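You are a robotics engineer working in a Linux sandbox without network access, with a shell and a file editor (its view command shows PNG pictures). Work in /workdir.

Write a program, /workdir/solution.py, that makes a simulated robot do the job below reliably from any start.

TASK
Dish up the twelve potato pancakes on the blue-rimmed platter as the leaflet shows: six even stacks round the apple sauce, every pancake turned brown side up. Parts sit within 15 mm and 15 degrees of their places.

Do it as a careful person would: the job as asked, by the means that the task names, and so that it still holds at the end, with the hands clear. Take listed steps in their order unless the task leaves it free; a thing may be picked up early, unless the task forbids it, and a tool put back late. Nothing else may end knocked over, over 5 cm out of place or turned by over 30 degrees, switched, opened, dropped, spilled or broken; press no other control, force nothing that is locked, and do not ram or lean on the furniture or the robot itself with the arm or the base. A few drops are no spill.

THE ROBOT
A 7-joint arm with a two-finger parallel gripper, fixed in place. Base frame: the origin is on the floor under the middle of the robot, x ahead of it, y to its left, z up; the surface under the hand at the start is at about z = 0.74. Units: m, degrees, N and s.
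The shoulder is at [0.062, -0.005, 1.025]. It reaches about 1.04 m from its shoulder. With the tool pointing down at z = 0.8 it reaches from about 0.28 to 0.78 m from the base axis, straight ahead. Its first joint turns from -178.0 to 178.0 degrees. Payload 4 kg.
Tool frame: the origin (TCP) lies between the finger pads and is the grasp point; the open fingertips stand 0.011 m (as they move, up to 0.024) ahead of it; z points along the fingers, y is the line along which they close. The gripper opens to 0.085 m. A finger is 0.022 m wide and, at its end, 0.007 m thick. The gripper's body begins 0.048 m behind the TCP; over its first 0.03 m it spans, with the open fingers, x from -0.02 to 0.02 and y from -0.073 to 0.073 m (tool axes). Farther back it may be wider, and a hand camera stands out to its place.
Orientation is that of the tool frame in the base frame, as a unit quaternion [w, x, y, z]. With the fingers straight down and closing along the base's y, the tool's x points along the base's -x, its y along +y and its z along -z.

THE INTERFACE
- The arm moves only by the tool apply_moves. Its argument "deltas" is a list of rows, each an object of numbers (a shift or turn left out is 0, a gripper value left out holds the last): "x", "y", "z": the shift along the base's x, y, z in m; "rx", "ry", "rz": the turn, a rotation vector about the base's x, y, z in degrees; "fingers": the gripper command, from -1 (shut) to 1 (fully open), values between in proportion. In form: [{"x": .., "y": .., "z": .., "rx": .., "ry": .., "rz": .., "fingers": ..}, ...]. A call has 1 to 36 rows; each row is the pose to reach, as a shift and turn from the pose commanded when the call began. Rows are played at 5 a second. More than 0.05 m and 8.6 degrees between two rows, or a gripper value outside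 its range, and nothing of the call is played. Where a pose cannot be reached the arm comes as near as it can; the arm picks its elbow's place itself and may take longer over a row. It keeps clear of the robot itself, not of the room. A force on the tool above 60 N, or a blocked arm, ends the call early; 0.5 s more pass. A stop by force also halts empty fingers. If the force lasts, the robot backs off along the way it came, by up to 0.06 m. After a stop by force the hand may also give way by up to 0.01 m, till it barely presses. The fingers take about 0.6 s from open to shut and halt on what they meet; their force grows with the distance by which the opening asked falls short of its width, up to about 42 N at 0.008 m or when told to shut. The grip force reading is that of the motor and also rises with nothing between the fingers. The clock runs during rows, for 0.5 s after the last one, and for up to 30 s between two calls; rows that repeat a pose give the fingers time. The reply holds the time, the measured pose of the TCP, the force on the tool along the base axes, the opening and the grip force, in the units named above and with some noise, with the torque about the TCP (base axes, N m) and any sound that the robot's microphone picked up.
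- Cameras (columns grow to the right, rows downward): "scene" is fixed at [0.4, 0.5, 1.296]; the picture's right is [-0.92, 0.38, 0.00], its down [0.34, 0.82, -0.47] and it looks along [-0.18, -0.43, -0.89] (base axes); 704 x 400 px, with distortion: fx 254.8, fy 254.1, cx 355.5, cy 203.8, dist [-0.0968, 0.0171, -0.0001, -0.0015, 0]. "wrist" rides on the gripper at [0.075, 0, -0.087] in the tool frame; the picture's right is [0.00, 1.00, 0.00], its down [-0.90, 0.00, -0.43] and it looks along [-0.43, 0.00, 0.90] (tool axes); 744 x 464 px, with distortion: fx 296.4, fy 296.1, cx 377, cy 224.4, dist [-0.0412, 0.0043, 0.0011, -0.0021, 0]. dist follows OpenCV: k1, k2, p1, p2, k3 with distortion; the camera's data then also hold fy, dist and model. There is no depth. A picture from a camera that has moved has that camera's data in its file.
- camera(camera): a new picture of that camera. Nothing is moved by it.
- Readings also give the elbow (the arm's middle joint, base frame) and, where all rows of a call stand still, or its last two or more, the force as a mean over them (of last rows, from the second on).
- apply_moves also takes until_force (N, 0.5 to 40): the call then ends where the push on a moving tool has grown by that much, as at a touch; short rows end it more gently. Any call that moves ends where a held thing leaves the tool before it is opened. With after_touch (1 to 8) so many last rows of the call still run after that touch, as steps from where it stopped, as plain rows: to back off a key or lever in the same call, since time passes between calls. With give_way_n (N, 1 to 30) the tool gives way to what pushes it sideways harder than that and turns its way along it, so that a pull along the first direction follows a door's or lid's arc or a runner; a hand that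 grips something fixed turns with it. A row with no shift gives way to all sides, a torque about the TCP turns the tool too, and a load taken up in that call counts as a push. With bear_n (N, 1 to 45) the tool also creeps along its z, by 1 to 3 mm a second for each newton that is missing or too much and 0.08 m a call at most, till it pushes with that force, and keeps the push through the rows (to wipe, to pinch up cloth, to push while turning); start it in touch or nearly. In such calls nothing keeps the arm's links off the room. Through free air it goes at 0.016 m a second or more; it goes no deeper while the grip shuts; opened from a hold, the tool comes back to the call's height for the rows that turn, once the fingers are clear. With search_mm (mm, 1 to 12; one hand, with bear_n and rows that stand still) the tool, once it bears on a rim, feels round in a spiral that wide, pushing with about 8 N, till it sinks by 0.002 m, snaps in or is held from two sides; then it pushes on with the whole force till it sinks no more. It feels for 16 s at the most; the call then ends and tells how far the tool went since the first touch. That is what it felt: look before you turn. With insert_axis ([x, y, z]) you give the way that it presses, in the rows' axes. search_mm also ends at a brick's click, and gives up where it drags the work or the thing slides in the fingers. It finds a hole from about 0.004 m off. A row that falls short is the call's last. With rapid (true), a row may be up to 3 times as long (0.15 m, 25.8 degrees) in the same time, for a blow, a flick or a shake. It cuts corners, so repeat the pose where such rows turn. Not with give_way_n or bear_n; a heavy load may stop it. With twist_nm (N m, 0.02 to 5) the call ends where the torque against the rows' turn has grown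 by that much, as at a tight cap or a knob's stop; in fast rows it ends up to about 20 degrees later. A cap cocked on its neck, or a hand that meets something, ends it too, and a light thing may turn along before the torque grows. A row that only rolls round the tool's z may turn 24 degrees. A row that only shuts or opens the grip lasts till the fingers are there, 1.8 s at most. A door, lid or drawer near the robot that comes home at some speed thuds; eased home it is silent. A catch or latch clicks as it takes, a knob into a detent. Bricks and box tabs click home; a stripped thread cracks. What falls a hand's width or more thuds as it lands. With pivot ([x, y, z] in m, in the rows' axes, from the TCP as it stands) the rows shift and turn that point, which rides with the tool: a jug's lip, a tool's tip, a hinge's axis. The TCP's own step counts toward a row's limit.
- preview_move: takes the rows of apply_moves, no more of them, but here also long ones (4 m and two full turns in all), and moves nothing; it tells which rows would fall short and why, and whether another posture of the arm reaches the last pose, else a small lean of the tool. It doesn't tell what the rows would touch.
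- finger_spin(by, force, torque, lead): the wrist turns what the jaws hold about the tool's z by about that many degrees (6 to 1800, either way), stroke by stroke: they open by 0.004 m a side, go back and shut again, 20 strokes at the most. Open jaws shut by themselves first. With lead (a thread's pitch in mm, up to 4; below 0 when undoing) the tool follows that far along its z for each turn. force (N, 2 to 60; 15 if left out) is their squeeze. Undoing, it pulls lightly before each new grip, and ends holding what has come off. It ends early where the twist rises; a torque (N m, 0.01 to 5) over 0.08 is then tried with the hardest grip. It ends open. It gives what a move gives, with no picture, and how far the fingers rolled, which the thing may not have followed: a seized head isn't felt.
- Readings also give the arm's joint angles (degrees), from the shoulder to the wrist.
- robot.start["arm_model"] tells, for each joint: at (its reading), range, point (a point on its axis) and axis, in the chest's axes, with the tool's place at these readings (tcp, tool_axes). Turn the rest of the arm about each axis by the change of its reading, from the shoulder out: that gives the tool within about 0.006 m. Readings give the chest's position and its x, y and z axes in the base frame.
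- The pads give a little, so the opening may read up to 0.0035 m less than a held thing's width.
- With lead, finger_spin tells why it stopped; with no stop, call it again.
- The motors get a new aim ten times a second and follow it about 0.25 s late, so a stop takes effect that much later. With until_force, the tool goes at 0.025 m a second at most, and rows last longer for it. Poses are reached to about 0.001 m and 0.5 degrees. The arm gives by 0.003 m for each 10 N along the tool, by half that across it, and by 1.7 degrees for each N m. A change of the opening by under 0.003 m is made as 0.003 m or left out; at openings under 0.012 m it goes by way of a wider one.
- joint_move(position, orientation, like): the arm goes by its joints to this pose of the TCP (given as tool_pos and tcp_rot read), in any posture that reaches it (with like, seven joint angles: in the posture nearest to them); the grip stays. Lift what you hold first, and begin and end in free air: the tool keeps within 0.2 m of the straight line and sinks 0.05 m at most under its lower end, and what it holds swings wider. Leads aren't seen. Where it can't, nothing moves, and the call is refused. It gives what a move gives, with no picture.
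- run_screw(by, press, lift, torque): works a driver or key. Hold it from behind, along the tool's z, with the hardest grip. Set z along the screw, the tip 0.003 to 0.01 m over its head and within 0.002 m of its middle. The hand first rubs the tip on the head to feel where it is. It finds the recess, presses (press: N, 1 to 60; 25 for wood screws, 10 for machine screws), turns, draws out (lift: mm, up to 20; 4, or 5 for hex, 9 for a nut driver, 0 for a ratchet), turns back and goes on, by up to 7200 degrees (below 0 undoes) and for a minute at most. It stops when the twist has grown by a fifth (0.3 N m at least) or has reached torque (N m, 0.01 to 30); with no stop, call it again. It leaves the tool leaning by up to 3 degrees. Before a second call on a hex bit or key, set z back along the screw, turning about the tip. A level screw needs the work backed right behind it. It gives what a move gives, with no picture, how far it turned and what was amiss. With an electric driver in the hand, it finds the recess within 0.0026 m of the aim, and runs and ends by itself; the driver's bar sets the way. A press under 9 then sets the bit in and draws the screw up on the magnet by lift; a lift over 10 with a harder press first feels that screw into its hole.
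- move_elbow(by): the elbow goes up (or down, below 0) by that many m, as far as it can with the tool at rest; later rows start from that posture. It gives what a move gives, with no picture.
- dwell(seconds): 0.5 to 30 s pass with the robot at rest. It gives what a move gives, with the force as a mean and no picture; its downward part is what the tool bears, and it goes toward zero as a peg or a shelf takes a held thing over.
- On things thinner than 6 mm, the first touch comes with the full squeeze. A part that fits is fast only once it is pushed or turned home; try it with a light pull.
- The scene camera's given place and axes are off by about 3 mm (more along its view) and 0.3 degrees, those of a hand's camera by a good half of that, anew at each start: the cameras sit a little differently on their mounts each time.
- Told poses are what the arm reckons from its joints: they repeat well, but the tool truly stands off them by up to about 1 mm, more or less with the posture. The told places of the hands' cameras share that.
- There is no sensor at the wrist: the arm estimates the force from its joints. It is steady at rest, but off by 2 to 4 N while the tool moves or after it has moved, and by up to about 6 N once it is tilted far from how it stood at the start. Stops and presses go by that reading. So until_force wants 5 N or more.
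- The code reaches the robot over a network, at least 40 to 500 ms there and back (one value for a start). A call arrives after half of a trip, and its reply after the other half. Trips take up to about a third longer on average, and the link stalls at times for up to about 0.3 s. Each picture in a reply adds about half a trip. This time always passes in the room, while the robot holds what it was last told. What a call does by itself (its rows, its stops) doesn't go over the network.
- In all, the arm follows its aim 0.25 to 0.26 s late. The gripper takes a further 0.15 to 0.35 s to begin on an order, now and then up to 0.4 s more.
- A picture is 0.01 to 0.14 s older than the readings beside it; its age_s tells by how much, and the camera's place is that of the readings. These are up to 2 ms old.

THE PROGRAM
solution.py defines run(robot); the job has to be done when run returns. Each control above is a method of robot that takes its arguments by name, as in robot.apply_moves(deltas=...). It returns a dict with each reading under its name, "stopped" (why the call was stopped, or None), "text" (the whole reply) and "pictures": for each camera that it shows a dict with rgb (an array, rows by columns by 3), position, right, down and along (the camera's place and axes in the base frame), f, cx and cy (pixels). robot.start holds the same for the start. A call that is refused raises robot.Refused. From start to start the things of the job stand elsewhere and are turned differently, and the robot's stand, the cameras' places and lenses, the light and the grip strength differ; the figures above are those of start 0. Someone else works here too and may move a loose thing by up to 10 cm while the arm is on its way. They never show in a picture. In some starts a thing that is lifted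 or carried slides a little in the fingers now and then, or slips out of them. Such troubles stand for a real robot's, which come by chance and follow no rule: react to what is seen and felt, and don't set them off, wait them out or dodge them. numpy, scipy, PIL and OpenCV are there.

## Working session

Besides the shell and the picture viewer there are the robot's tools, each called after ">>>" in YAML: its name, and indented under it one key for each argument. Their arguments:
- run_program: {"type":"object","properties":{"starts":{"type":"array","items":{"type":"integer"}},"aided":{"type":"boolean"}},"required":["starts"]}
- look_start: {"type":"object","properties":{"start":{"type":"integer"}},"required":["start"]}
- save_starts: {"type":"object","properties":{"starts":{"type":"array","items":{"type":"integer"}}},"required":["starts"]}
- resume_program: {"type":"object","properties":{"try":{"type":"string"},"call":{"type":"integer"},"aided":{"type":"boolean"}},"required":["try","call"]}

Start 0 reads:
time_s: 0.0
tool_pos: [0.5259, -0.0459, 1.0302]
tcp_rot: [0.0, 0.0, 1.0, 0.0]
force: [0.0, 0.0, 0.0]
torque: [0.0, 0.0, 0.0]
opening: 0.0851
grasp_force: 0.1
joint angles: [16.4, 24.4, 34.1, 81.7, -13.7, 78.0, -161.9]
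elbow: [0.2318, 0.0438, 1.406]
chest position: [-0.0, 0.0001, 1.0248]
chest axes: [[1.0, 0.0, 0.0], [0.0, 1.0, 0.0], [0.0, 0.0, 1.0]]
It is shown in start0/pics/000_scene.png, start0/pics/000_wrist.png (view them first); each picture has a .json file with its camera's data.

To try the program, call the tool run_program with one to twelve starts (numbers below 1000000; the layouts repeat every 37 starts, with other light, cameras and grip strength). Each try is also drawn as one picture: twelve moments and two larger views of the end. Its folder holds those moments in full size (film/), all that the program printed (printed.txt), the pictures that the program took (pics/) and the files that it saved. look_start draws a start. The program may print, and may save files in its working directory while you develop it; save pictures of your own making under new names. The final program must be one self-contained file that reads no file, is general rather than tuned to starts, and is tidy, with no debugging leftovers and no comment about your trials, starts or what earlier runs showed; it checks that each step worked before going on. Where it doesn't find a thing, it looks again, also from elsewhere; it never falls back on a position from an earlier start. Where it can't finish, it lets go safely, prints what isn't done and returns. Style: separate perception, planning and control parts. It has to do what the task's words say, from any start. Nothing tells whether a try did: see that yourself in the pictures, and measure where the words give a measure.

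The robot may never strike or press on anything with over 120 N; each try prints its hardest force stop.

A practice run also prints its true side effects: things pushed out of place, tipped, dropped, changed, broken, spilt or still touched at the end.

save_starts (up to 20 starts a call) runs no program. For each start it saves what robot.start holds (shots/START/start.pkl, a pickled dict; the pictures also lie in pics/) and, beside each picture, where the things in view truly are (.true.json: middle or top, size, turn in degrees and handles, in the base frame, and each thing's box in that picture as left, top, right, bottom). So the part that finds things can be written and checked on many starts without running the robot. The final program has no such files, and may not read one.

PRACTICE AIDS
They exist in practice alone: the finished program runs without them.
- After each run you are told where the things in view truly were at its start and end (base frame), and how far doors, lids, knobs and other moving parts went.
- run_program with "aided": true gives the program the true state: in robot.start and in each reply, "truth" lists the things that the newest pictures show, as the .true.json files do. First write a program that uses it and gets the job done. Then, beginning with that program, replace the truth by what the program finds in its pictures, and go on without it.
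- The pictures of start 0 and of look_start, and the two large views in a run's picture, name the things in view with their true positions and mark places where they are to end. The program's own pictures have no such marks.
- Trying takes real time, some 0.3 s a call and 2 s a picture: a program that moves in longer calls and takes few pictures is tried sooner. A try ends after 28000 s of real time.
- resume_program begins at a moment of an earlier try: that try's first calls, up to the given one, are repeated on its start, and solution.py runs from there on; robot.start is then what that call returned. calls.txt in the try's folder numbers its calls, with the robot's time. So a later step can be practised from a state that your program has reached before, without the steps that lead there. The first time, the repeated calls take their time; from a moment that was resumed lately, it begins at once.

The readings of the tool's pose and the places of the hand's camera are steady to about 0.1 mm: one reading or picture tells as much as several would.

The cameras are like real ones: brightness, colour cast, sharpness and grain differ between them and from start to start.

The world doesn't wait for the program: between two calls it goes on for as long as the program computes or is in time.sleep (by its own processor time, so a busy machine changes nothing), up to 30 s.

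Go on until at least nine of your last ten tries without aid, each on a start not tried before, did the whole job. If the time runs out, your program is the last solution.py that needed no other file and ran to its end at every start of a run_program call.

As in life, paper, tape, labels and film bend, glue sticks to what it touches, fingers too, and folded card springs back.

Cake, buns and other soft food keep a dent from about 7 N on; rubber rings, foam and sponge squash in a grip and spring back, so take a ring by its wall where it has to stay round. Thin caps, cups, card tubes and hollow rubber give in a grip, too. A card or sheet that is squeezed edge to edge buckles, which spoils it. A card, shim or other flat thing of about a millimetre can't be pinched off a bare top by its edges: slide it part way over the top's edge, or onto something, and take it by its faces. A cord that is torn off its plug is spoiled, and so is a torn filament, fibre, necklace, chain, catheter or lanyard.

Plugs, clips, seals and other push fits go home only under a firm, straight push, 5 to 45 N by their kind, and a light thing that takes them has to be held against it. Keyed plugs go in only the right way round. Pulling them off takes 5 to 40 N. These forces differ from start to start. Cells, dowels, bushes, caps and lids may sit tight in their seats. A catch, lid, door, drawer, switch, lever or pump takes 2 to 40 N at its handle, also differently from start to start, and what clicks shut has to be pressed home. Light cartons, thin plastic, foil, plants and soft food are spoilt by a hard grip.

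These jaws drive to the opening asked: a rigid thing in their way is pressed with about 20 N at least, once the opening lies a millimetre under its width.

```bash
cd /workdir; ls -laR . | head -50; cat start0/pics/*.json; nproc; free -g; python3 -c "import sys, numpy, scipy, cv2; print(sys.version, numpy.__version__, scipy.__version__, cv2.__version__)"
```

```text
.:
total 16
drwxr-xr-x  4 agent agent 4096 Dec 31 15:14 .
drwxr-xr-x 22 root  root  4096 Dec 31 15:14 ..
drwxr-xr-x  2 agent agent 4096 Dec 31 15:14 pics
drwxr-xr-x  3 agent agent 4096 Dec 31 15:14 start0

./pics:
total 8
drwxr-xr-x 2 agent agent 4096 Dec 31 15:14 .
drwxr-xr-x 4 agent agent 4096 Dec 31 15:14 ..

./start0:
total 12
drwxr-xr-x 3 agent agent 4096 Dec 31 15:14 .
drwxr-xr-x 4 agent agent 4096 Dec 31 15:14 ..
drwxr-xr-x 2 agent agent 4096 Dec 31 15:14 pics

./start0/pics:
total 896
drwxr-xr-x 2 agent agent   4096 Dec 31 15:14 .
drwxr-xr-x 3 agent agent   4096 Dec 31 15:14 ..
-rw-r--r-- 1 agent agent    271 Jan  1  1970 000_scene.json
-rw-r--r-- 1 agent agent 465622 Jan  1  1970 000_scene.png
-rw-r--r-- 1 agent agent    273 Jan  1  1970 000_wrist.json
-rw-r--r-- 1 agent agent 433401 Jan  1  1970 000_wrist.png
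{"position": [0.4, 0.5, 1.296], "right": [-0.9246, 0.3809, 0.0], "down": [0.3371, 0.8185, -0.4652], "along": [-0.1772, -0.4302, -0.8852], "f": 254.8, "cx": 355.5, "cy": 203.8, "fy": 254.1, "dist": [-0.0968, 0.0171, -0.0001, -0.0015, 0], "model": "radial", "age_s": 0.065}{"position": [0.4513, -0.0461, 1.1177], "right": [0.0007, 1.0, -0.0016], "down": [0.9023, 0.0, 0.4309], "along": [0.4309, -0.0017, -0.9023], "f": 296.4, "cx": 377.0, "cy": 224.4, "fy": 296.1, "dist": [-0.0412, 0.0043, 0.0011, -0.0021, 0], "model": "radial", "age_s": 0.031}2
               total        used        free      shared  buff/cache   available
Mem:               3           0           3           0           0           3
Swap:              0           0           0
3.13.15 (main, Aug  5 2026, 12:25:43) [GCC 15.3.0] 2.3.5 1.16.1 4.12.0
```

View /workdir/start0/pics/000_scene.png

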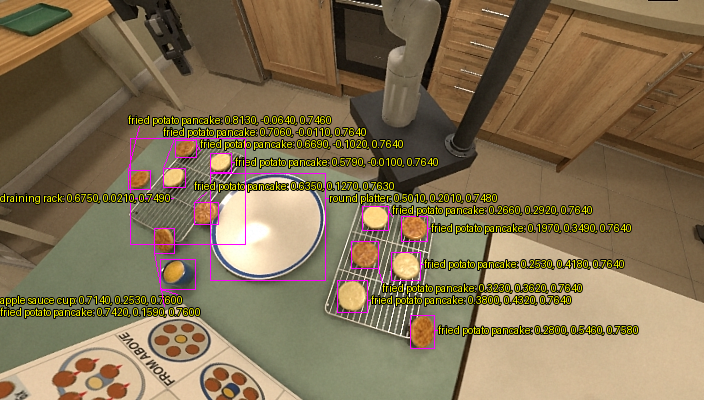

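View /workdir/start0/pics/000_wrist.png

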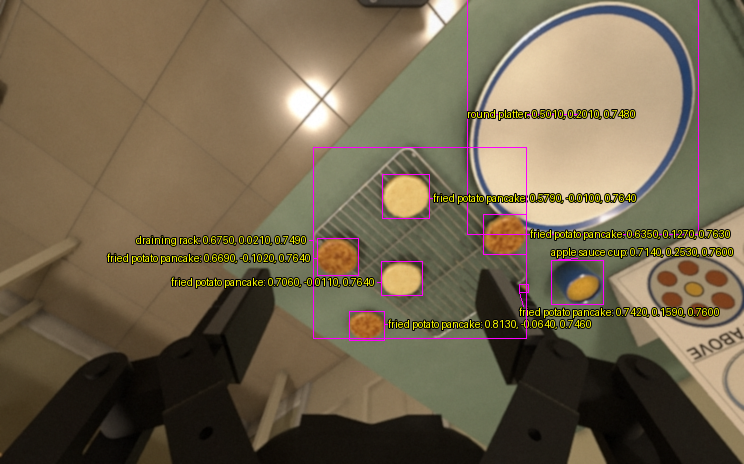

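>>> save_starts:
  starts: [0,1,2,3,4,5,6,7,8,9,10,11,12,13,14,15,16,17,18,19]

```text
shots/0: start.pkl, pics/000_scene.true.json, pics/000_wrist.true.json
shots/1: start.pkl, pics/000_scene.true.json, pics/000_wrist.true.json
shots/2: start.pkl, pics/000_scene.true.json, pics/000_wrist.true.json
shots/3: start.pkl, pics/000_scene.true.json, pics/000_wrist.true.json
shots/4: start.pkl, pics/000_scene.true.json, pics/000_wrist.true.json
shots/5: start.pkl, pics/000_scene.true.json, pics/000_wrist.true.json
shots/6: start.pkl, pics/000_scene.true.json, pics/000_wrist.true.json
shots/7: start.pkl, pics/000_scene.true.json, pics/000_wrist.true.json
shots/8: start.pkl, pics/000_scene.true.json, pics/000_wrist.true.json
shots/9: start.pkl, pics/000_scene.true.json, pics/000_wrist.true.json
shots/10: start.pkl, pics/000_scene.true.json, pics/000_wrist.true.json
shots/11: start.pkl, pics/000_scene.true.json, pics/000_wrist.true.json
shots/12: start.pkl, pics/000_scene.true.json, pics/000_wrist.true.json
shots/13: start.pkl, pics/000_scene.true.json, pics/000_wrist.true.json
shots/14: start.pkl, pics/000_scene.true.json, pics/000_wrist.true.json
shots/15: start.pkl, pics/000_scene.true.json, pics/000_wrist.true.json
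shots/16: start.pkl, pics/000_scene.true.json, pics/000_wrist.true.json
shots/17: start.pkl, pics/000_scene.true.json, pics/000_wrist.true.json
shots/18: start.pkl, pics/000_scene.true.json, pics/000_wrist.true.json
shots/19: start.pkl, pics/000_scene.true.json, pics/000_wrist.true.json
```

>>> look_start:
  start: 1

```text
time_s: 0.0
tool_pos: [0.2877, 0.3588, 1.081]
tcp_rot: [0.0, 0.0, 1.0, 0.0]
force: [0.0, 0.0, 0.0]
torque: [0.0, 0.0, 0.0]
opening: 0.0851
grasp_force: 0.0
joint angles: [56.6, 15.6, -1.0, 81.6, 0.3, 82.7, 122.3]
elbow: [0.127, 0.0919, 1.43]
chest position: [0.0001, -0.0, 1.0247]
chest axes: [[1.0, 0.0, 0.0], [0.0, 1.0, 0.0], [0.0, 0.0, 1.0]]
pictures: runs/002_start1/pics/000_scene.png, runs/002_start1/pics/000_wrist.png
```

```bash
cd /workdir; ls -R shots/0 runs; cat shots/0/pics/000_scene.true.json; echo; python3 -c "
import pickle
s=pickle.load(open('shots/0/start.pkl','rb'))
for k,v in s.items():
    if k=='pictures':
        for c,p in v.items(): print(c,{a:(b if a!='rgb' else b.shape) for a,b in p.items()})
    else: print(k,repr(v))
"
```

```text
runs:
002_start1

runs/002_start1:
pics

runs/002_start1/pics:
000_scene.json
000_scene.png
000_wrist.json
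000_wrist.png

shots/0:
pics
start.pkl

shots/0/pics:
000_scene.json
000_scene.png
000_scene.true.json
000_wrist.json
000_wrist.png
000_wrist.true.json
{"time_s": 0.0, "things": [{"name": "round platter", "centre": [0.501, 0.201, 0.748], "size": [0.27, 0.27, 0.016], "yaw": -47.0, "tilt": 0, "foot_top_z": [0.74, 0.755], "box": [210, 173, 325, 280]}, {"name": "apple sauce cup", "centre": [0.714, 0.253, 0.76], "size": [0.054, 0.054, 0.04], "yaw": -38.0, "tilt": 0, "foot_top_z": [0.74, 0.78], "box": [160, 259, 195, 289]}, {"name": "fried potato pancake", "centre": [0.197, 0.349, 0.764], "size": [0.058, 0.058, 0.012], "yaw": -39.0, "tilt": 0, "foot_top_z": [0.758, 0.77], "box": [401, 216, 427, 241]}, {"name": "fried potato pancake", "centre": [0.266, 0.292, 0.764], "size": [0.058, 0.058, 0.012], "yaw": 8.0, "tilt": 180, "foot_top_z": [0.758, 0.77], "box": [362, 206, 388, 230]}, {"name": "fried potato pancake", "centre": [0.253, 0.418, 0.764], "size": [0.058, 0.058, 0.012], "yaw": 55.0, "tilt": 180, "foot_top_z": [0.758, 0.77], "box": [391, 252, 420, 280]}, {"name": "fried potato pancake", "centre": [0.323, 0.362, 0.764], "size": [0.058, 0.058, 0.012], "yaw": 102.0, "tilt": 0, "foot_top_z": [0.758, 0.77], "box": [351, 241, 378, 268]}, {"name": "fried potato pancake", "centre": [0.28, 0.546, 0.758], "size": [0.058, 0.058, 0.012], "yaw": 100.0, "tilt": 30, "foot_top_z": [0.732, 0.783], "box": [410, 315, 434, 348]}, {"name": "fried potato pancake", "centre": [0.38, 0.432, 0.764], "size": [0.058, 0.058, 0.012], "yaw": -164.0, "tilt": 180, "foot_top_z": [0.758, 0.77], "box": [337, 280, 367, 312]}, {"name": "fried potato pancake", "centre": [0.579, -0.01, 0.764], "size": [0.058, 0.058, 0.012], "yaw": -124.0, "tilt": 180, "foot_top_z": [0.758, 0.77], "box": [210, 153, 231, 172]}, {"name":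 "fried potato pancake", "centre": [0.669, -0.102, 0.764], "size": [0.058, 0.058, 0.012], "yaw": 72.0, "tilt": 0, "foot_top_z": [0.758, 0.77], "box": [175, 140, 196, 157]}, {"name": "fried potato pancake", "centre": [0.635, 0.127, 0.763], "size": [0.058, 0.058, 0.012], "yaw": 56.0, "tilt": 4, "foot_top_z": [0.755, 0.772], "box": [194, 202, 218, 224]}, {"name": "fried potato pancake", "centre": [0.706, -0.011, 0.764], "size": [0.058, 0.058, 0.012], "yaw": 17.0, "tilt": 180, "foot_top_z": [0.758, 0.77], "box": [163, 168, 185, 187]}, {"name": "fried potato pancake", "centre": [0.742, 0.159, 0.76], "size": [0.058, 0.058, 0.012], "yaw": 62.0, "tilt": 36, "foot_top_z": [0.734, 0.785], "box": [154, 228, 174, 253]}, {"name": "fried potato pancake", "centre": [0.813, -0.064, 0.746], "size": [0.058, 0.058, 0.012], "yaw": -36.0, "tilt": 0, "foot_top_z": [0.74, 0.752], "box": [128, 170, 150, 189]}, {"name": "draining rack", "centre": [0.675, 0.021, 0.749], "size": [0.184, 0.274, 0.018], "yaw": -46.0, "tilt": 0, "foot_top_z": [0.74, 0.758], "box": [130, 138, 245, 244]}]}
stopped None
text 'time_s: 0.0\ntool_pos: [0.5259, -0.0459, 1.0302]\ntcp_rot: [0.0, 0.0, 1.0, 0.0]\nforce: [0.0, 0.0, 0.0]\ntorque: [0.0, 0.0, 0.0]\nopening: 0.0851\ngrasp_force: 0.1\njoint angles: [16.4, 24.4, 34.1, 81.7, -13.7, 78.0, -161.9]\nelbow: [0.2318, 0.0438, 1.406]\nchest position: [-0.0, 0.0001, 1.0248]\nchest axes: [[1.0, 0.0, 0.0], [0.0, 1.0, 0.0], [0.0, 0.0, 1.0]]'
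time_s 0.0
tool_pos [0.5259, -0.0459, 1.0302]
tcp_rot [0.0, 0.0, 1.0, 0.0]
force [0.0, 0.0, 0.0]
torque [0.0, 0.0, 0.0]
opening 0.0851
grasp_force 0.1
joint angles [16.4, 24.4, 34.1, 81.7, -13.7, 78.0, -161.9]
elbow [0.2318, 0.0438, 1.406]
chest position [-0.0, 0.0001, 1.0248]
chest axes [[1.0, 0.0, 0.0], [0.0, 1.0, 0.0], [0.0, 0.0, 1.0]]
scene {'position': array([0.4  , 0.5  , 1.296]), 'right': array([-0.9246,  0.3809,  0.    ]), 'down': array([ 0.3371,  0.8185, -0.4652]), 'along': array([-0.1772, -0.4302, -0.8852]), 'f': 254.8, 'cx': 355.5, 'cy': 203.8, 'fy': 254.1, 'dist': array([-0.0968,  0.0171, -0.0001, -0.0015,  0.    ]), 'model': 'radial', 'age_s': 0.065, 'rgb': (400, 704, 3)}
wrist {'position': array([ 0.4513, -0.0461,  1.1177]), 'right': array([ 7.0e-04,  1.0e+00, -1.6e-03]), 'down': array([0.9023, 0.    , 0.4309]), 'along': array([ 0.4309, -0.0017, -0.9023]), 'f': 296.4, 'cx': 377.0, 'cy': 224.4, 'fy': 296.1, 'dist': array([-0.0412,  0.0043,  0.0011, -0.0021,  0.    ]), 'model': 'radial', 'age_s': 0.031, 'rgb': (464, 744, 3)}
arm_model {'at': [16.42, 24.43, 34.11, 81.73, -13.68, 77.98, -161.9], 'range': [[-175.0, 175.0], [-126.0, 126.0], [-175.0, 175.0], [2.0, 145.0], [-175.0, 175.0], [-117.0, 117.0], [-175.0, 175.0]], 'point': [[0.06, 0.0, -0.1284], [0.0615, -0.0052, 0.0], [0.1468, 0.0133, 0.1915], [0.2319, 0.0439, 0.3816], [0.4273, -0.0136, 0.3368], [0.5258, -0.0457, 0.3148], [0.5258, -0.0457, 0.1473]], 'axis': [[0.0, 0.0, 1.0], [-0.2828, 0.9592, 0.0], [-0.3967, -0.117, -0.9104], [0.2557, 0.9385, -0.232], [-0.9295, 0.3046, 0.2079], [0.3113, 0.9503, -0.0007], [-0.0002, 0.0008, 1.0]], 'slides': [False, False, False, False, False, False, False], 'tcp': [0.5259, -0.0458, 0.0053], 'tool_axes': [[-1.0, 0.0007, -0.0002], [0.0007, 1.0, -0.0008], [0.0002, -0.0008, -1.0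]]}
```

View /workdir/runs/002_start1/pics/000_scene.png

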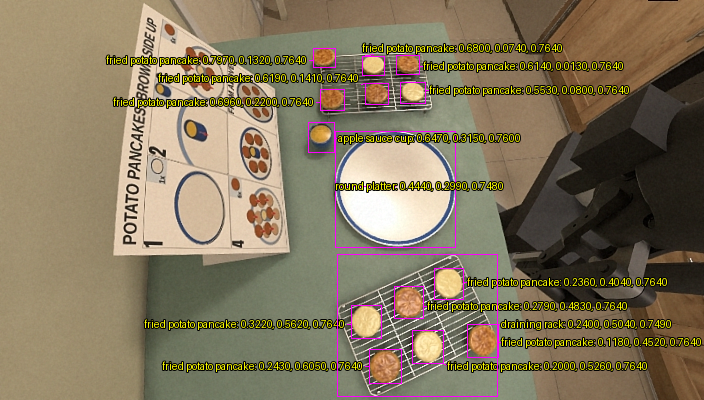

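View /workdir/runs/002_start1/pics/000_wrist.png

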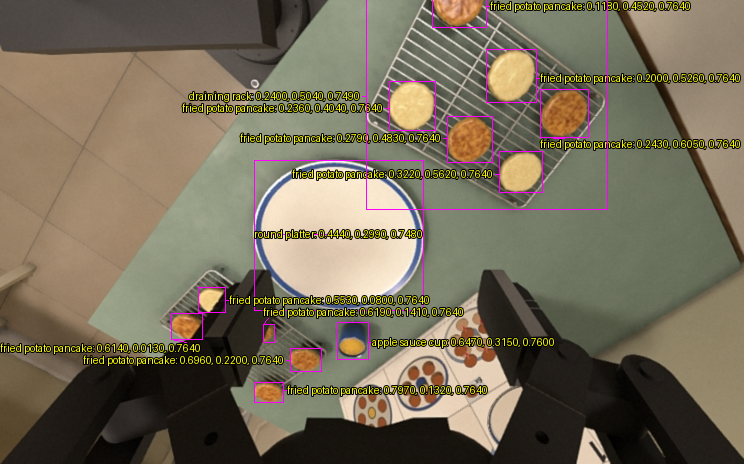

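>>> save_starts:
  starts: [20,21,22,23,24,25,26,27,28,29,30,31,32,33,34,35,36]

```text
shots/20: start.pkl, pics/000_scene.true.json, pics/000_wrist.true.json
shots/21: start.pkl, pics/000_scene.true.json, pics/000_wrist.true.json
shots/22: start.pkl, pics/000_scene.true.json, pics/000_wrist.true.json
shots/23: start.pkl, pics/000_scene.true.json, pics/000_wrist.true.json
shots/24: start.pkl, pics/000_scene.true.json, pics/000_wrist.true.json
shots/25: start.pkl, pics/000_scene.true.json, pics/000_wrist.true.json
shots/26: start.pkl, pics/000_scene.true.json, pics/000_wrist.true.json
shots/27: start.pkl, pics/000_scene.true.json, pics/000_wrist.true.json
shots/28: start.pkl, pics/000_scene.true.json, pics/000_wrist.true.json
shots/29: start.pkl, pics/000_scene.true.json, pics/000_wrist.true.json
shots/30: start.pkl, pics/000_scene.true.json, pics/000_wrist.true.json
shots/31: start.pkl, pics/000_scene.true.json, pics/000_wrist.true.json
shots/32: start.pkl, pics/000_scene.true.json, pics/000_wrist.true.json
shots/33: start.pkl, pics/000_scene.true.json, pics/000_wrist.true.json
shots/34: start.pkl, pics/000_scene.true.json, pics/000_wrist.true.json
shots/35: start.pkl, pics/000_scene.true.json, pics/000_wrist.true.json
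shots/36: start.pkl, pics/000_scene.true.json, pics/000_wrist.true.json
```

```bash
cd /workdir; mkdir -p my; cat > my/tile.py <<'E'
import pickle,cv2,numpy as np
for name,rng in (('a',range(0,12)),('b',range(12,24)),('c',range(24,36))):
    ims=[]
    for i in rng:
        s=pickle.load(open(f'shots/{i}/start.pkl','rb'))
        im=s['pictures']['scene']['rgb'][:,:,::-1].copy()
        im=cv2.resize(im,(660,375))
        cv2.putText(im,str(i),(5,25),0,0.9,(0,255,255),2)
        ims.append(im)
    cv2.imwrite(f'my/tile_{name}.png',np.vstack([np.hstack(ims[r*3:r*3+3]) for r in range(4)]))
E
python3 my/tile.py
```

```text
(no output)
```

View /workdir/my/tile_a.png

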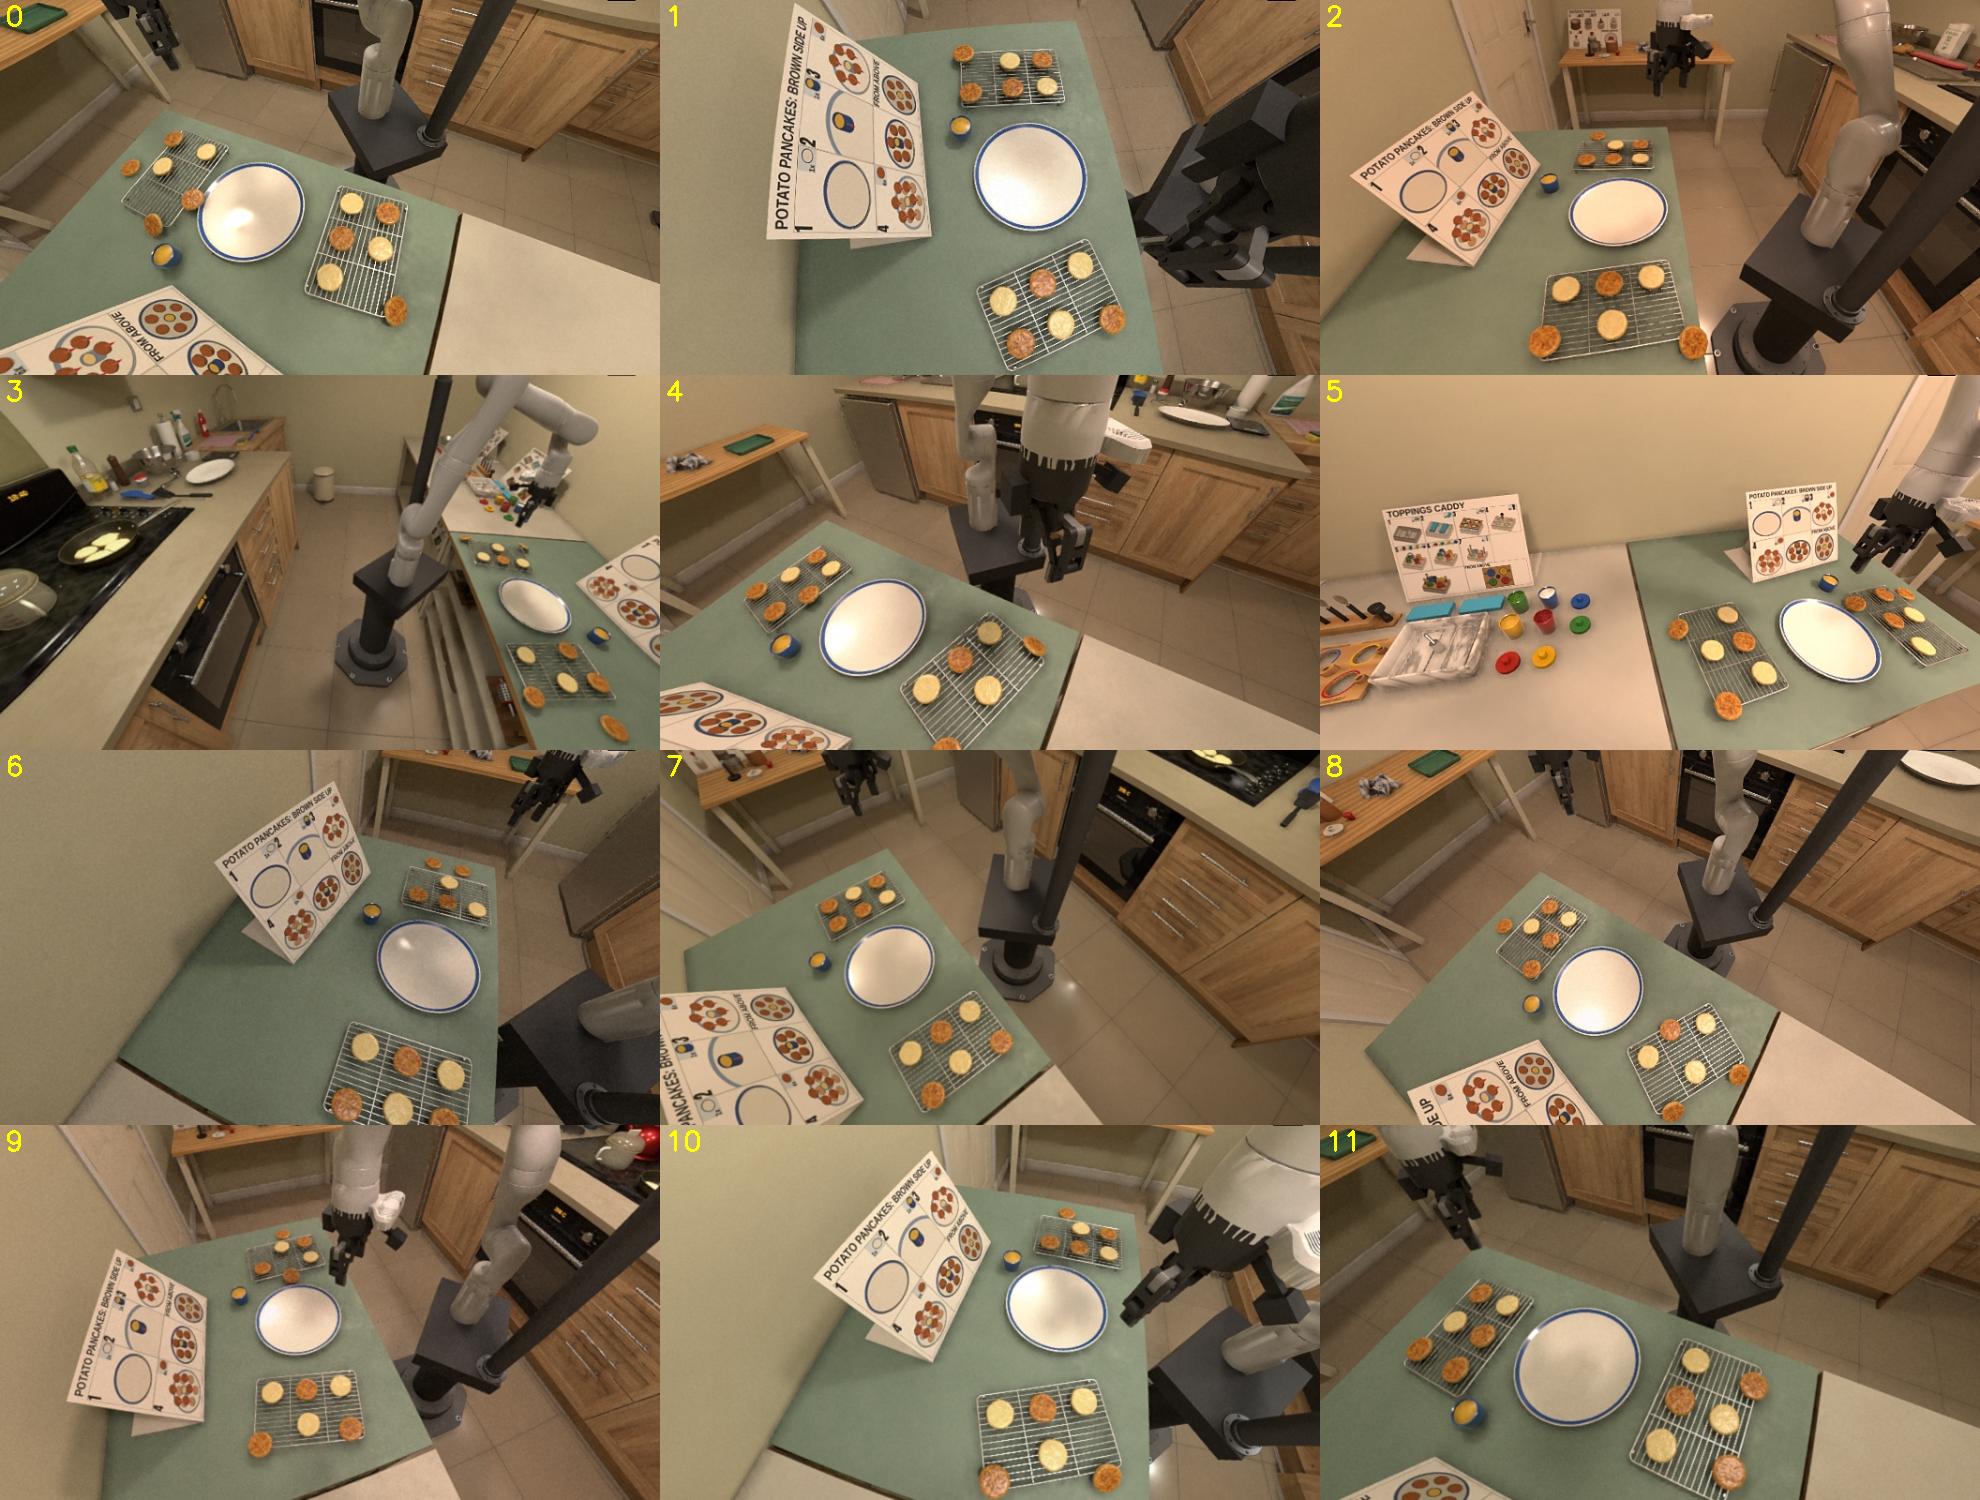

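```bash
cd /workdir; cat > my/z.py <<'E'
import pickle,cv2,numpy as np
s=pickle.load(open('shots/1/start.pkl','rb'))
im=s['pictures']['scene']['rgb'][:,:,::-1].copy()
src=np.float32([[113,254],[146,4],[275,86],[289,252]])
dst=np.float32([[0,0],[1200,0],[1200,850],[0,850]])
cv2.imwrite('my/leaf.png',cv2.warpPerspective(im,cv2.getPerspectiveTransform(src,dst),(1200,850),flags=cv2.INTER_CUBIC))
E
python3 my/z.py
cat > my/stat.py <<'E'
import json,pickle,numpy as np
for i in range(37):
    T={}
    for c in ('scene','wrist'):
        for t in json.load(open(f'shots/{i}/pics/000_{c}.true.json'))['things']:
            T[(t['name'],tuple(t['centre']))]=t
    s=pickle.load(open(f'shots/{i}/start.pkl','rb'))
    P=[t for t in T.values() if 'pancake' in t['name']]
    o=[(t['name'][:9],t['centre'],t['yaw']) for t in T.values() if 'pancake' not in t['name']]
    print(i,s['tool_pos'],s['chest position'][2],len(P),'pale',sum(t['tilt']>90 for t in P),'odd',[(t['centre'][2],t['tilt']) for t in P if t['tilt'] not in (0,180) or abs(t['centre'][2]-np.median([p['centre'][2] for p in P]))>0.002], 'rng %.2f %.2f'%(min(np.hypot(*t['centre'][:2]) for t in P),max(np.hypot(*t['centre'][:2]) for t in P)),set(tuple(t['size']) for t in P))
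    print('    ',o)
E
python3 my/stat.py
```

```text
0 [0.5259, -0.0459, 1.0302] 1.0248 12 pale 5 odd [(0.758, 30), (0.763, 4), (0.76, 36), (0.746, 0)] rng 0.39 0.82 {(0.058, 0.058, 0.012)}
     [('round pla', [0.501, 0.201, 0.748], -47.0), ('apple sau', [0.714, 0.253, 0.76], -38.0), ('draining ', [0.675, 0.021, 0.749], -46.0)]
1 [0.2877, 0.3588, 1.081] 1.0247 12 pale 5 odd [] rng 0.47 0.81 {(0.058, 0.058, 0.012)}
     [('round pla', [0.444, 0.299, 0.748], -46.0), ('apple sau', [0.647, 0.315, 0.76], -45.0), ('draining ', [0.24, 0.504, 0.749], -28.0)]
2 [0.4761, 0.1252, 1.0516] 1.0249 12 pale 5 odd [(0.758, 31), (0.746, 0)] rng 0.47 0.88 {(0.058, 0.058, 0.012)}
     [('round pla', [0.511, 0.293, 0.748], 54.0), ('apple sau', [0.739, 0.368, 0.76], -43.0), ('draining ', [0.722, 0.121, 0.749], -46.0)]
3 [0.3001, 0.3482, 1.0134] 1.0249 12 pale 5 odd [(0.757, 30), (0.757, 29), (0.746, 0)] rng 0.45 0.81 {(0.058, 0.058, 0.012)}
     [('round pla', [0.496, 0.298, 0.748], -47.0), ('apple sau', [0.718, 0.315, 0.76], -45.0), ('draining ', [0.278, 0.477, 0.749], -53.0), ('side plat', [0.286, 0.357, 0.569], -45.0)]
4 [0.0907, 0.4503, 1.0557] 1.025 12 pale 5 odd [(0.761, 40)] rng 0.45 0.78 {(0.058, 0.058, 0.012)}
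     [('round pla', [0.433, 0.301, 0.748], -48.0), ('apple sau', [0.647, 0.315, 0.76], -45.0), ('draining ', [0.219, 0.501, 0.749], -63.0)]
5 [0.4592, -0.0095, 1.0177] 1.0249 12 pale 5 odd [(0.758, 31), (0.746, 0), (0.757, 29)] rng 0.45 0.71 {(0.058, 0.058, 0.012)}
     [('round pla', [0.462, -0.051, 0.748], -95.0), ('apple sau', [0.633, -0.2, 0.76], -87.0), ('draining ', [0.495, 0.245, 0.749], -87.0), ('draining ', [0.445, -0.33, 0.749], -90.0)]
6 [0.5183, 0.0056, 1.0122] 1.0246 12 pale 5 odd [(0.746, 0), (0.746, 0)] rng 0.45 0.70 {(0.058, 0.058, 0.012)}
     [('round pla', [0.382, 0.308, 0.748], 46.0), ('apple sau', [0.576, 0.371, 0.76], -40.0), ('draining ', [0.554, 0.104, 0.749], -43.0)]
7 [0.4496, 0.0971, 1.0847] 1.0248 12 pale 5 odd [] rng 0.51 0.73 {(0.058, 0.058, 0.012)}
     [('round pla', [0.4, 0.388, 0.748], -57.0), ('apple sau', [0.612, 0.421, 0.76], -45.0), ('draining ', [0.583, 0.187, 0.749], -45.0)]
8 [0.486, -0.0943, 1.085] 1.0248 12 pale 5 odd [(0.756, 25), (0.76, 37), (0.746, 0)] rng 0.53 0.83 {(0.058, 0.058, 0.012)}
     [('round pla', [0.527, 0.301, 0.748], -45.0), ('apple sau', [0.717, 0.315, 0.76], -49.0), ('draining ', [0.689, 0.081, 0.749], -45.0)]
9 [0.369, 0.2748, 1.0615] 1.0247 12 pale 5 odd [(0.757, 27), (0.746, 0)] rng 0.52 0.81 {(0.058, 0.058, 0.012)}
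     [('round pla', [0.538, 0.261, 0.748], -44.0), ('apple sau', [0.753, 0.279, 0.76], -45.0), ('draining ', [0.371, 0.499, 0.749], -58.0)]
10 [0.2571, 0.3816, 1.033] 1.0248 12 pale 5 odd [(0.758, 30), (0.746, 0)] rng 0.48 0.72 {(0.058, 0.058, 0.012)}
     [('round pla', [0.43, 0.331, 0.748], -42.0), ('apple sau', [0.613, 0.354, 0.76], -59.0), ('draining ', [0.195, 0.539, 0.749], -23.0)]
11 [0.5611, 0.0227, 0.9776] 1.0246 12 pale 5 odd [] rng 0.40 0.80 {(0.058, 0.058, 0.012)}
     [('round pla', [0.465, 0.235, 0.748], -51.0), ('apple sau', [0.692, 0.275, 0.76], -42.0), ('draining ', [0.686, 0.073, 0.749], -44.0)]
12 [0.0752, 0.4541, 1.0454] 1.0248 12 pale 5 odd [(0.746, 0)] rng 0.54 0.78 {(0.058, 0.058, 0.012)}
     [('round pla', [0.402, 0.411, 0.748], -49.0), ('apple sau', [0.592, 0.422, 0.76], -38.0), ('draining ', [0.194, 0.611, 0.749], -50.0)]
13 [0.2747, 0.4089, 1.0004] 1.0248 12 pale 5 odd [(0.759, 35)] rng 0.53 0.79 {(0.058, 0.058, 0.012)}
     [('round pla', [0.445, 0.376, 0.748], -136.0), ('apple sau', [0.654, 0.444, 0.76], -36.0), ('draining ', [0.241, 0.579, 0.749], -53.0)]
14 [0.4637, 0.2834, 1.0387] 1.0248 12 pale 5 odd [(0.756, 24), (0.746, 0), (0.76, 38), (0.746, 0)] rng 0.53 0.86 {(0.058, 0.058, 0.012)}
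     [('round pla', [0.5, 0.368, 0.748], -47.0), ('apple sau', [0.733, 0.377, 0.76], -42.0), ('draining ', [0.689, 0.152, 0.749], -45.0), ('draining ', [0.289, 0.586, 0.749], -33.0)]
15 [0.237, 0.3943, 1.0822] 1.0248 12 pale 5 odd [(0.746, 0)] rng 0.44 0.88 {(0.058, 0.058, 0.012)}
     [('round pla', [0.496, 0.278, 0.748], -52.0), ('apple sau', [0.718, 0.315, 0.76], -45.0), ('draining ', [0.258, 0.476, 0.749], -52.0)]
16 [0.3475, 0.2738, 1.0763] 1.0248 12 pale 5 odd [(0.746, 0), (0.746, 0)] rng 0.45 0.78 {(0.058, 0.058, 0.012)}
     [('round pla', [0.48, 0.345, 0.748], -50.0), ('apple sau', [0.665, 0.37, 0.76], -27.0), ('draining ', [0.233, 0.504, 0.749], -51.0)]
17 [0.2919, 0.3547, 1.0633] 1.0248 12 pale 5 odd [(0.76, 36), (0.757, 29), (0.746, 0)] rng 0.45 0.85 {(0.058, 0.058, 0.012)}
     [('round pla', [0.473, 0.221, 0.748], 49.0), ('apple sau', [0.682, 0.279, 0.76], -45.0), ('draining ', [0.296, 0.463, 0.749], -61.0)]
18 [0.3032, 0.3839, 1.0545] 1.0246 12 pale 5 odd [(0.757, 29), (0.746, 0), (0.76, 38)] rng 0.39 0.75 {(0.058, 0.058, 0.012)}
     [('round pla', [0.434, 0.294, 0.748], -45.0), ('apple sau', [0.647, 0.315, 0.76], -45.0), ('draining ', [0.213, 0.439, 0.749], -50.0)]
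19 [0.3279, -0.3389, 1.0526] 1.0248 12 pale 5 odd [(0.76, 38), (0.746, 0)] rng 0.34 0.76 {(0.058, 0.058, 0.012)}
     [('round pla', [0.458, -0.149, 0.748], -93.0), ('apple sau', [0.63, -0.285, 0.76], -90.0), ('draining ', [0.443, -0.404, 0.749], -91.0)]
20 [0.5056, 0.1569, 1.0112] 1.0248 12 pale 5 odd [(0.759, 35), (0.746, 0)] rng 0.52 0.85 {(0.058, 0.058, 0.012)}
     [('round pla', [0.52, 0.373, 0.748], -49.0), ('apple sau', [0.71, 0.388, 0.76], -41.0), ('draining ', [0.69, 0.147, 0.749], -47.0)]
21 [0.1966, 0.4064, 0.9976] 1.0246 12 pale 5 odd [(0.757, 27), (0.757, 27), (0.746, 0)] rng 0.40 0.78 {(0.058, 0.058, 0.012)}
     [('round pla', [0.423, 0.281, 0.748], -44.0), ('apple sau', [0.634, 0.331, 0.76], -40.0), ('draining ', [0.193, 0.461, 0.749], -52.0)]
22 [0.396, 0.2765, 0.9812] 1.0247 12 pale 5 odd [(0.746, 0), (0.761, 41), (0.756, 26), (0.755, 23)] rng 0.44 0.71 {(0.058, 0.058, 0.012)}
     [('round pla', [0.47, -0.056, 0.748], -89.0), ('apple sau', [0.634, -0.148, 0.76], -88.0), ('draining ', [0.484, 0.24, 0.749], -103.0)]
23 [0.4498, 0.0965, 1.042] 1.0248 12 pale 5 odd [(0.759, 34), (0.76, 38), (0.746, 0)] rng 0.44 0.88 {(0.058, 0.058, 0.012)}
     [('round pla', [0.547, 0.263, 0.748], -47.0), ('apple sau', [0.752, 0.283, 0.76], -48.0), ('draining ', [0.702, 0.045, 0.749], -42.0)]
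24 [0.4728, 0.0585, 1.0842] 1.0248 13 pale 5 odd [(0.746, 0), (0.873, 0)] rng 0.39 0.84 {(0.42, 0.193, 0.265), (0.058, 0.058, 0.012)}
     [('round pla', [0.419, -0.052, 0.748], 86.0), ('apple sau', [0.633, -0.192, 0.76], -84.0), ('draining ', [0.426, 0.236, 0.749], -98.0)]
25 [0.2926, 0.3885, 0.9797] 1.0248 12 pale 5 odd [(0.746, 0)] rng 0.56 0.77 {(0.058, 0.058, 0.012)}
     [('round pla', [0.396, 0.387, 0.748], -55.0), ('apple sau', [0.628, 0.448, 0.76], -48.0), ('draining ', [0.236, 0.634, 0.749], -35.0), ('draining ', [0.619, 0.223, 0.749], -45.0)]
26 [0.1565, 0.4327, 1.0594] 1.0248 12 pale 5 odd [(0.76, 37), (0.746, 0), (0.758, 32), (0.761, 40)] rng 0.45 0.81 {(0.058, 0.058, 0.012)}
     [('round pla', [0.475, 0.242, 0.748], 58.0), ('apple sau', [0.711, 0.317, 0.76], -44.0), ('draining ', [0.293, 0.466, 0.749], -48.0)]
27 [0.3407, 0.265, 1.0504] 1.025 12 pale 5 odd [(0.757, 27), (0.746, 0)] rng 0.40 0.74 {(0.058, 0.058, 0.012)}
     [('round pla', [0.437, 0.291, 0.748], -44.0), ('apple sau', [0.647, 0.315, 0.76], -45.0), ('draining ', [0.187, 0.469, 0.749], -49.0), ('draining ', [0.601, 0.079, 0.749], -50.0)]
28 [0.0186, 0.4594, 1.0549] 1.0247 12 pale 5 odd [(0.746, 0)] rng 0.54 0.83 {(0.058, 0.058, 0.012)}
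     [('round pla', [0.443, 0.435, 0.748], -50.0), ('apple sau', [0.647, 0.456, 0.76], -45.0), ('draining ', [0.208, 0.606, 0.749], -42.0)]
29 [0.4318, 0.158, 1.0774] 1.0247 12 pale 5 odd [(0.746, 0), (0.746, 0)] rng 0.46 0.82 {(0.058, 0.058, 0.012)}
     [('round pla', [0.454, 0.361, 0.748], -44.0), ('apple sau', [0.642, 0.392, 0.76], -43.0), ('draining ', [0.628, 0.169, 0.749], -44.0)]
30 [0.4124, 0.1431, 0.9954] 1.025 12 pale 5 odd [(0.746, 0)] rng 0.52 0.74 {(0.058, 0.058, 0.012)}
     [('round pla', [0.372, 0.34, 0.748], -46.0), ('apple sau', [0.568, 0.4, 0.76], -48.0), ('draining ', [0.586, 0.193, 0.749], -46.0), ('coarse dr', [0.473, 0.077, 0.553], -135.0)]
31 [0.4381, -0.1182, 1.0438] 1.0248 12 pale 5 odd [(0.746, 0), (0.763, 5)] rng 0.44 0.81 {(0.058, 0.058, 0.012)}
     [('round pla', [0.49, 0.265, 0.748], 53.0), ('apple sau', [0.722, 0.312, 0.76], -52.0), ('draining ', [0.667, 0.09, 0.749], -45.0)]
32 [0.0668, 0.3704, 1.0695] 1.0249 12 pale 5 odd [(0.759, 34), (0.746, 0), (0.757, 27)] rng 0.46 0.73 {(0.058, 0.058, 0.012)}
     [('round pla', [0.397, 0.318, 0.748], -40.0), ('apple sau', [0.627, 0.338, 0.76], -50.0), ('draining ', [0.209, 0.525, 0.749], -49.0)]
33 [0.4003, 0.3001, 0.993] 1.0248 12 pale 5 odd [(0.758, 31), (0.757, 28), (0.76, 37), (0.746, 0)] rng 0.43 0.80 {(0.058, 0.058, 0.012)}
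     [('round pla', [0.426, 0.267, 0.748], -57.0), ('apple sau', [0.647, 0.315, 0.76], -45.0), ('draining ', [0.204, 0.486, 0.749], -63.0), ('draining ', [0.619, 0.081, 0.749], -45.0)]
34 [0.4337, -0.0279, 1.077] 1.0249 12 pale 5 odd [(0.756, 26)] rng 0.41 0.74 {(0.058, 0.058, 0.012)}
     [('round pla', [0.394, 0.287, 0.748], 46.0), ('apple sau', [0.598, 0.344, 0.76], -35.0), ('draining ', [0.579, 0.12, 0.749], -43.0)]
35 [0.1174, 0.4161, 1.0549] 1.025 12 pale 5 odd [(0.746, 0), (0.755, 22)] rng 0.47 0.73 {(0.058, 0.058, 0.012)}
     [('round pla', [0.383, 0.293, 0.748], -134.0), ('apple sau', [0.582, 0.365, 0.76], -48.0), ('draining ', [0.194, 0.541, 0.749], -63.0)]
36 [0.4686, 0.006, 1.0431] 1.0247 12 pale 5 odd [(0.746, 0), (0.759, 34)] rng 0.46 0.81 {(0.058, 0.058, 0.012)}
     [('round pla', [0.504, 0.301, 0.748], -49.0), ('apple sau', [0.718, 0.315, 0.76], -45.0), ('draining ', [0.657, 0.086, 0.749], -44.0)]
```

View /workdir/my/leaf.png

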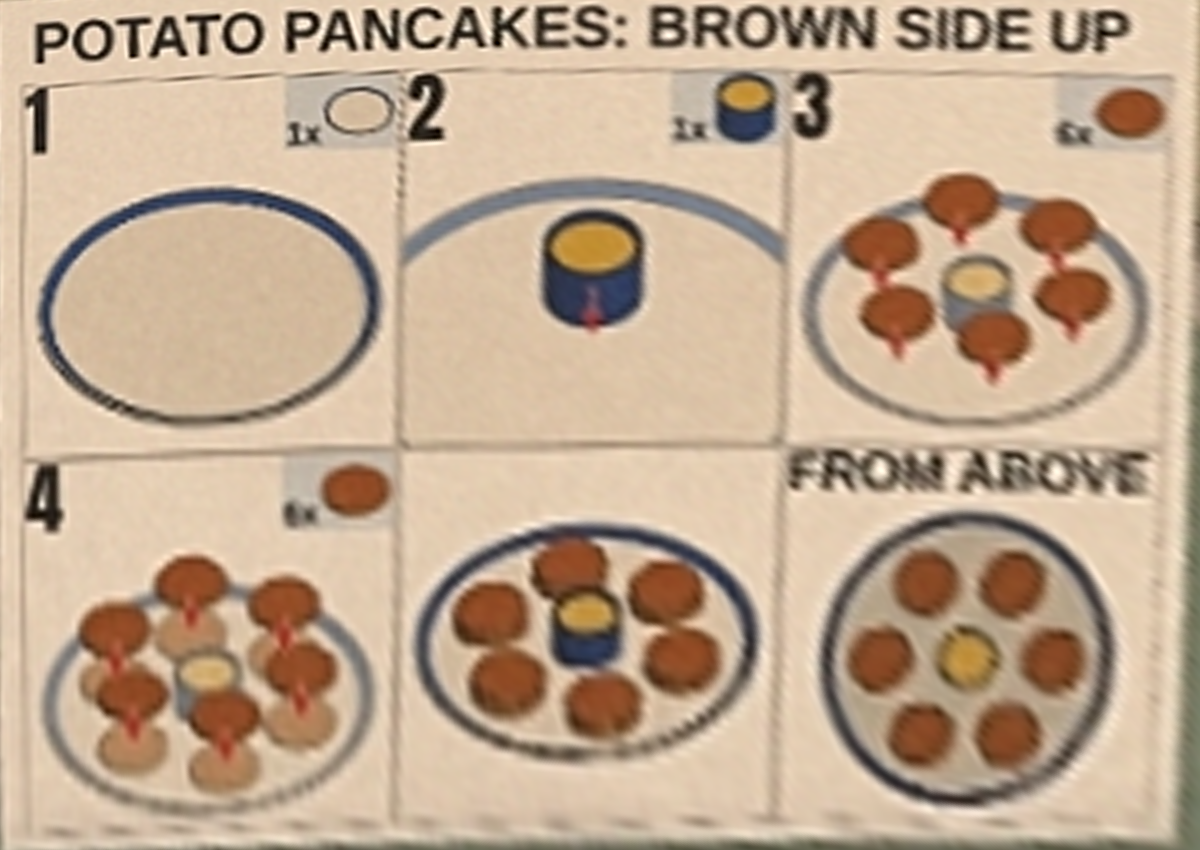

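```bash
cd /workdir; cat > my/lib.py <<'E'
import numpy as np, pickle, cv2
from scipy.spatial.transform import Rotation as Rot
def quat_R(q): return Rot.from_quat([q[1],q[2],q[3],q[0]]).as_matrix()
def tool_R(yaw,tilt=0.0):
    R0=np.array([[-1,0,0],[0,1,0],[0,0,-1.]])
    return Rot.from_euler('z',yaw,degrees=True).as_matrix()@Rot.from_euler('y',-tilt,degrees=True).as_matrix()@R0
class A:
    def __init__(s,robot):
        s.r=robot; s.last=robot.start; s.n=0; s.f=1.0
    @property
    def p(s): return np.array(s.last['tool_pos'])
    @property
    def R(s): return quat_R(s.last['tcp_rot'])
    def rows(s,p,R=None,step=0.04,astep=8.0):
        R=s.R if R is None else R
        d=np.array(p)-s.p; rv=Rot.from_matrix(R@s.R.T).as_rotvec(degrees=True)
        n=int(max(1,np.ceil(np.linalg.norm(d)/step),np.ceil(np.linalg.norm(rv)/astep)))
        return [dict(zip(('x','y','z','rx','ry','rz'),map(float,np.r_[d,rv]*(i+1)/n))) for i in range(n)]
    def go(s,p,R=None,step=0.04,**k):
        while True:
            rows=s.rows(p,R,step)
            s.last=s.r.apply_moves(deltas=rows[:36],**k)
            if len(rows)<=36 or s.last['stopped']: break
        s.show('go')
    def show(s,t):
        l=s.last
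        print(t,l['time_s'],l['tool_pos'],'F',l['force'],'op',l['opening'],l['grasp_force'],l['joint angles'],l['stopped'],list(l.get('pictures',{})))
    def grip(s,w,n=4):
        s.last=s.r.apply_moves(deltas=[{'fingers':float(np.clip(w/0.085*2-1,-1,1))}]*n); s.show('grip %.4f'%w)
    def pic(s,cam='wrist'):
        r=s.r.camera(camera=cam); pickle.dump(r,open(f'p{s.n:02d}.pkl','wb')); s.n+=1
        return r
E
cat my/lib.py > solution.py; cat >> solution.py <<'E'
def run(robot):
    a=A(robot)
    print([m for m in dir(robot) if not m.startswith('_')])
    a.go([0.55,0.05,1.0],tool_R(0)); print(a.last['text']); print(a.last.keys())
    r=a.pic(); print(r['text']); print(r.keys())
    print(robot.preview_move(deltas=[{'x':0.3,'z':-0.2}]))
    print(robot.preview_move(deltas=[{'rz':-90},{'rz':-170}]))
    a.go([0.50,0.20,0.95],tool_R(0,-25)); a.pic()
    a.go([0.72,0.17,0.85],tool_R(0)); a.pic()
    a.go([0.669,-0.102,0.85],tool_R(0)); a.pic()
    a.go([0.579,-0.010,0.85],tool_R(0)); a.pic()
    a.go([0.579,-0.010,0.80],tool_R(0)); a.pic()
    a.grip(0.07)
    a.go([0.579,-0.010,0.74],tool_R(0),until_force=6); print(a.last['text'])
    a.go(a.p+[0,0,0.003]); a.pic()
    for w in (0.066,0.063,0.060,0.057,0.054):
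        a.grip(w,5)
    a.pic()
    a.go(a.p+[0,0,0.04]); a.pic(); a.pic('scene')
    a.go(a.p+[0,0,-0.04]); a.grip(0.07)
    a.go(a.p+[0,0,0.06]); a.pic()
    a.go([0.501,0.201,0.85],tool_R(0)); a.pic()
    a.go([0.501,0.201,0.79],tool_R(0))
    a.go([0.501,0.201,0.73],tool_R(0),until_force=6)
    a.go([0.501,0.201,0.85],tool_R(0))
    a.go([0.62,0.40,1.0],tool_R(45,30)); a.pic()
    a.go([0.30,0.42,0.95],tool_R(45,-20)); a.pic();a.pic('scene')
E
```

```text
(no output)
```

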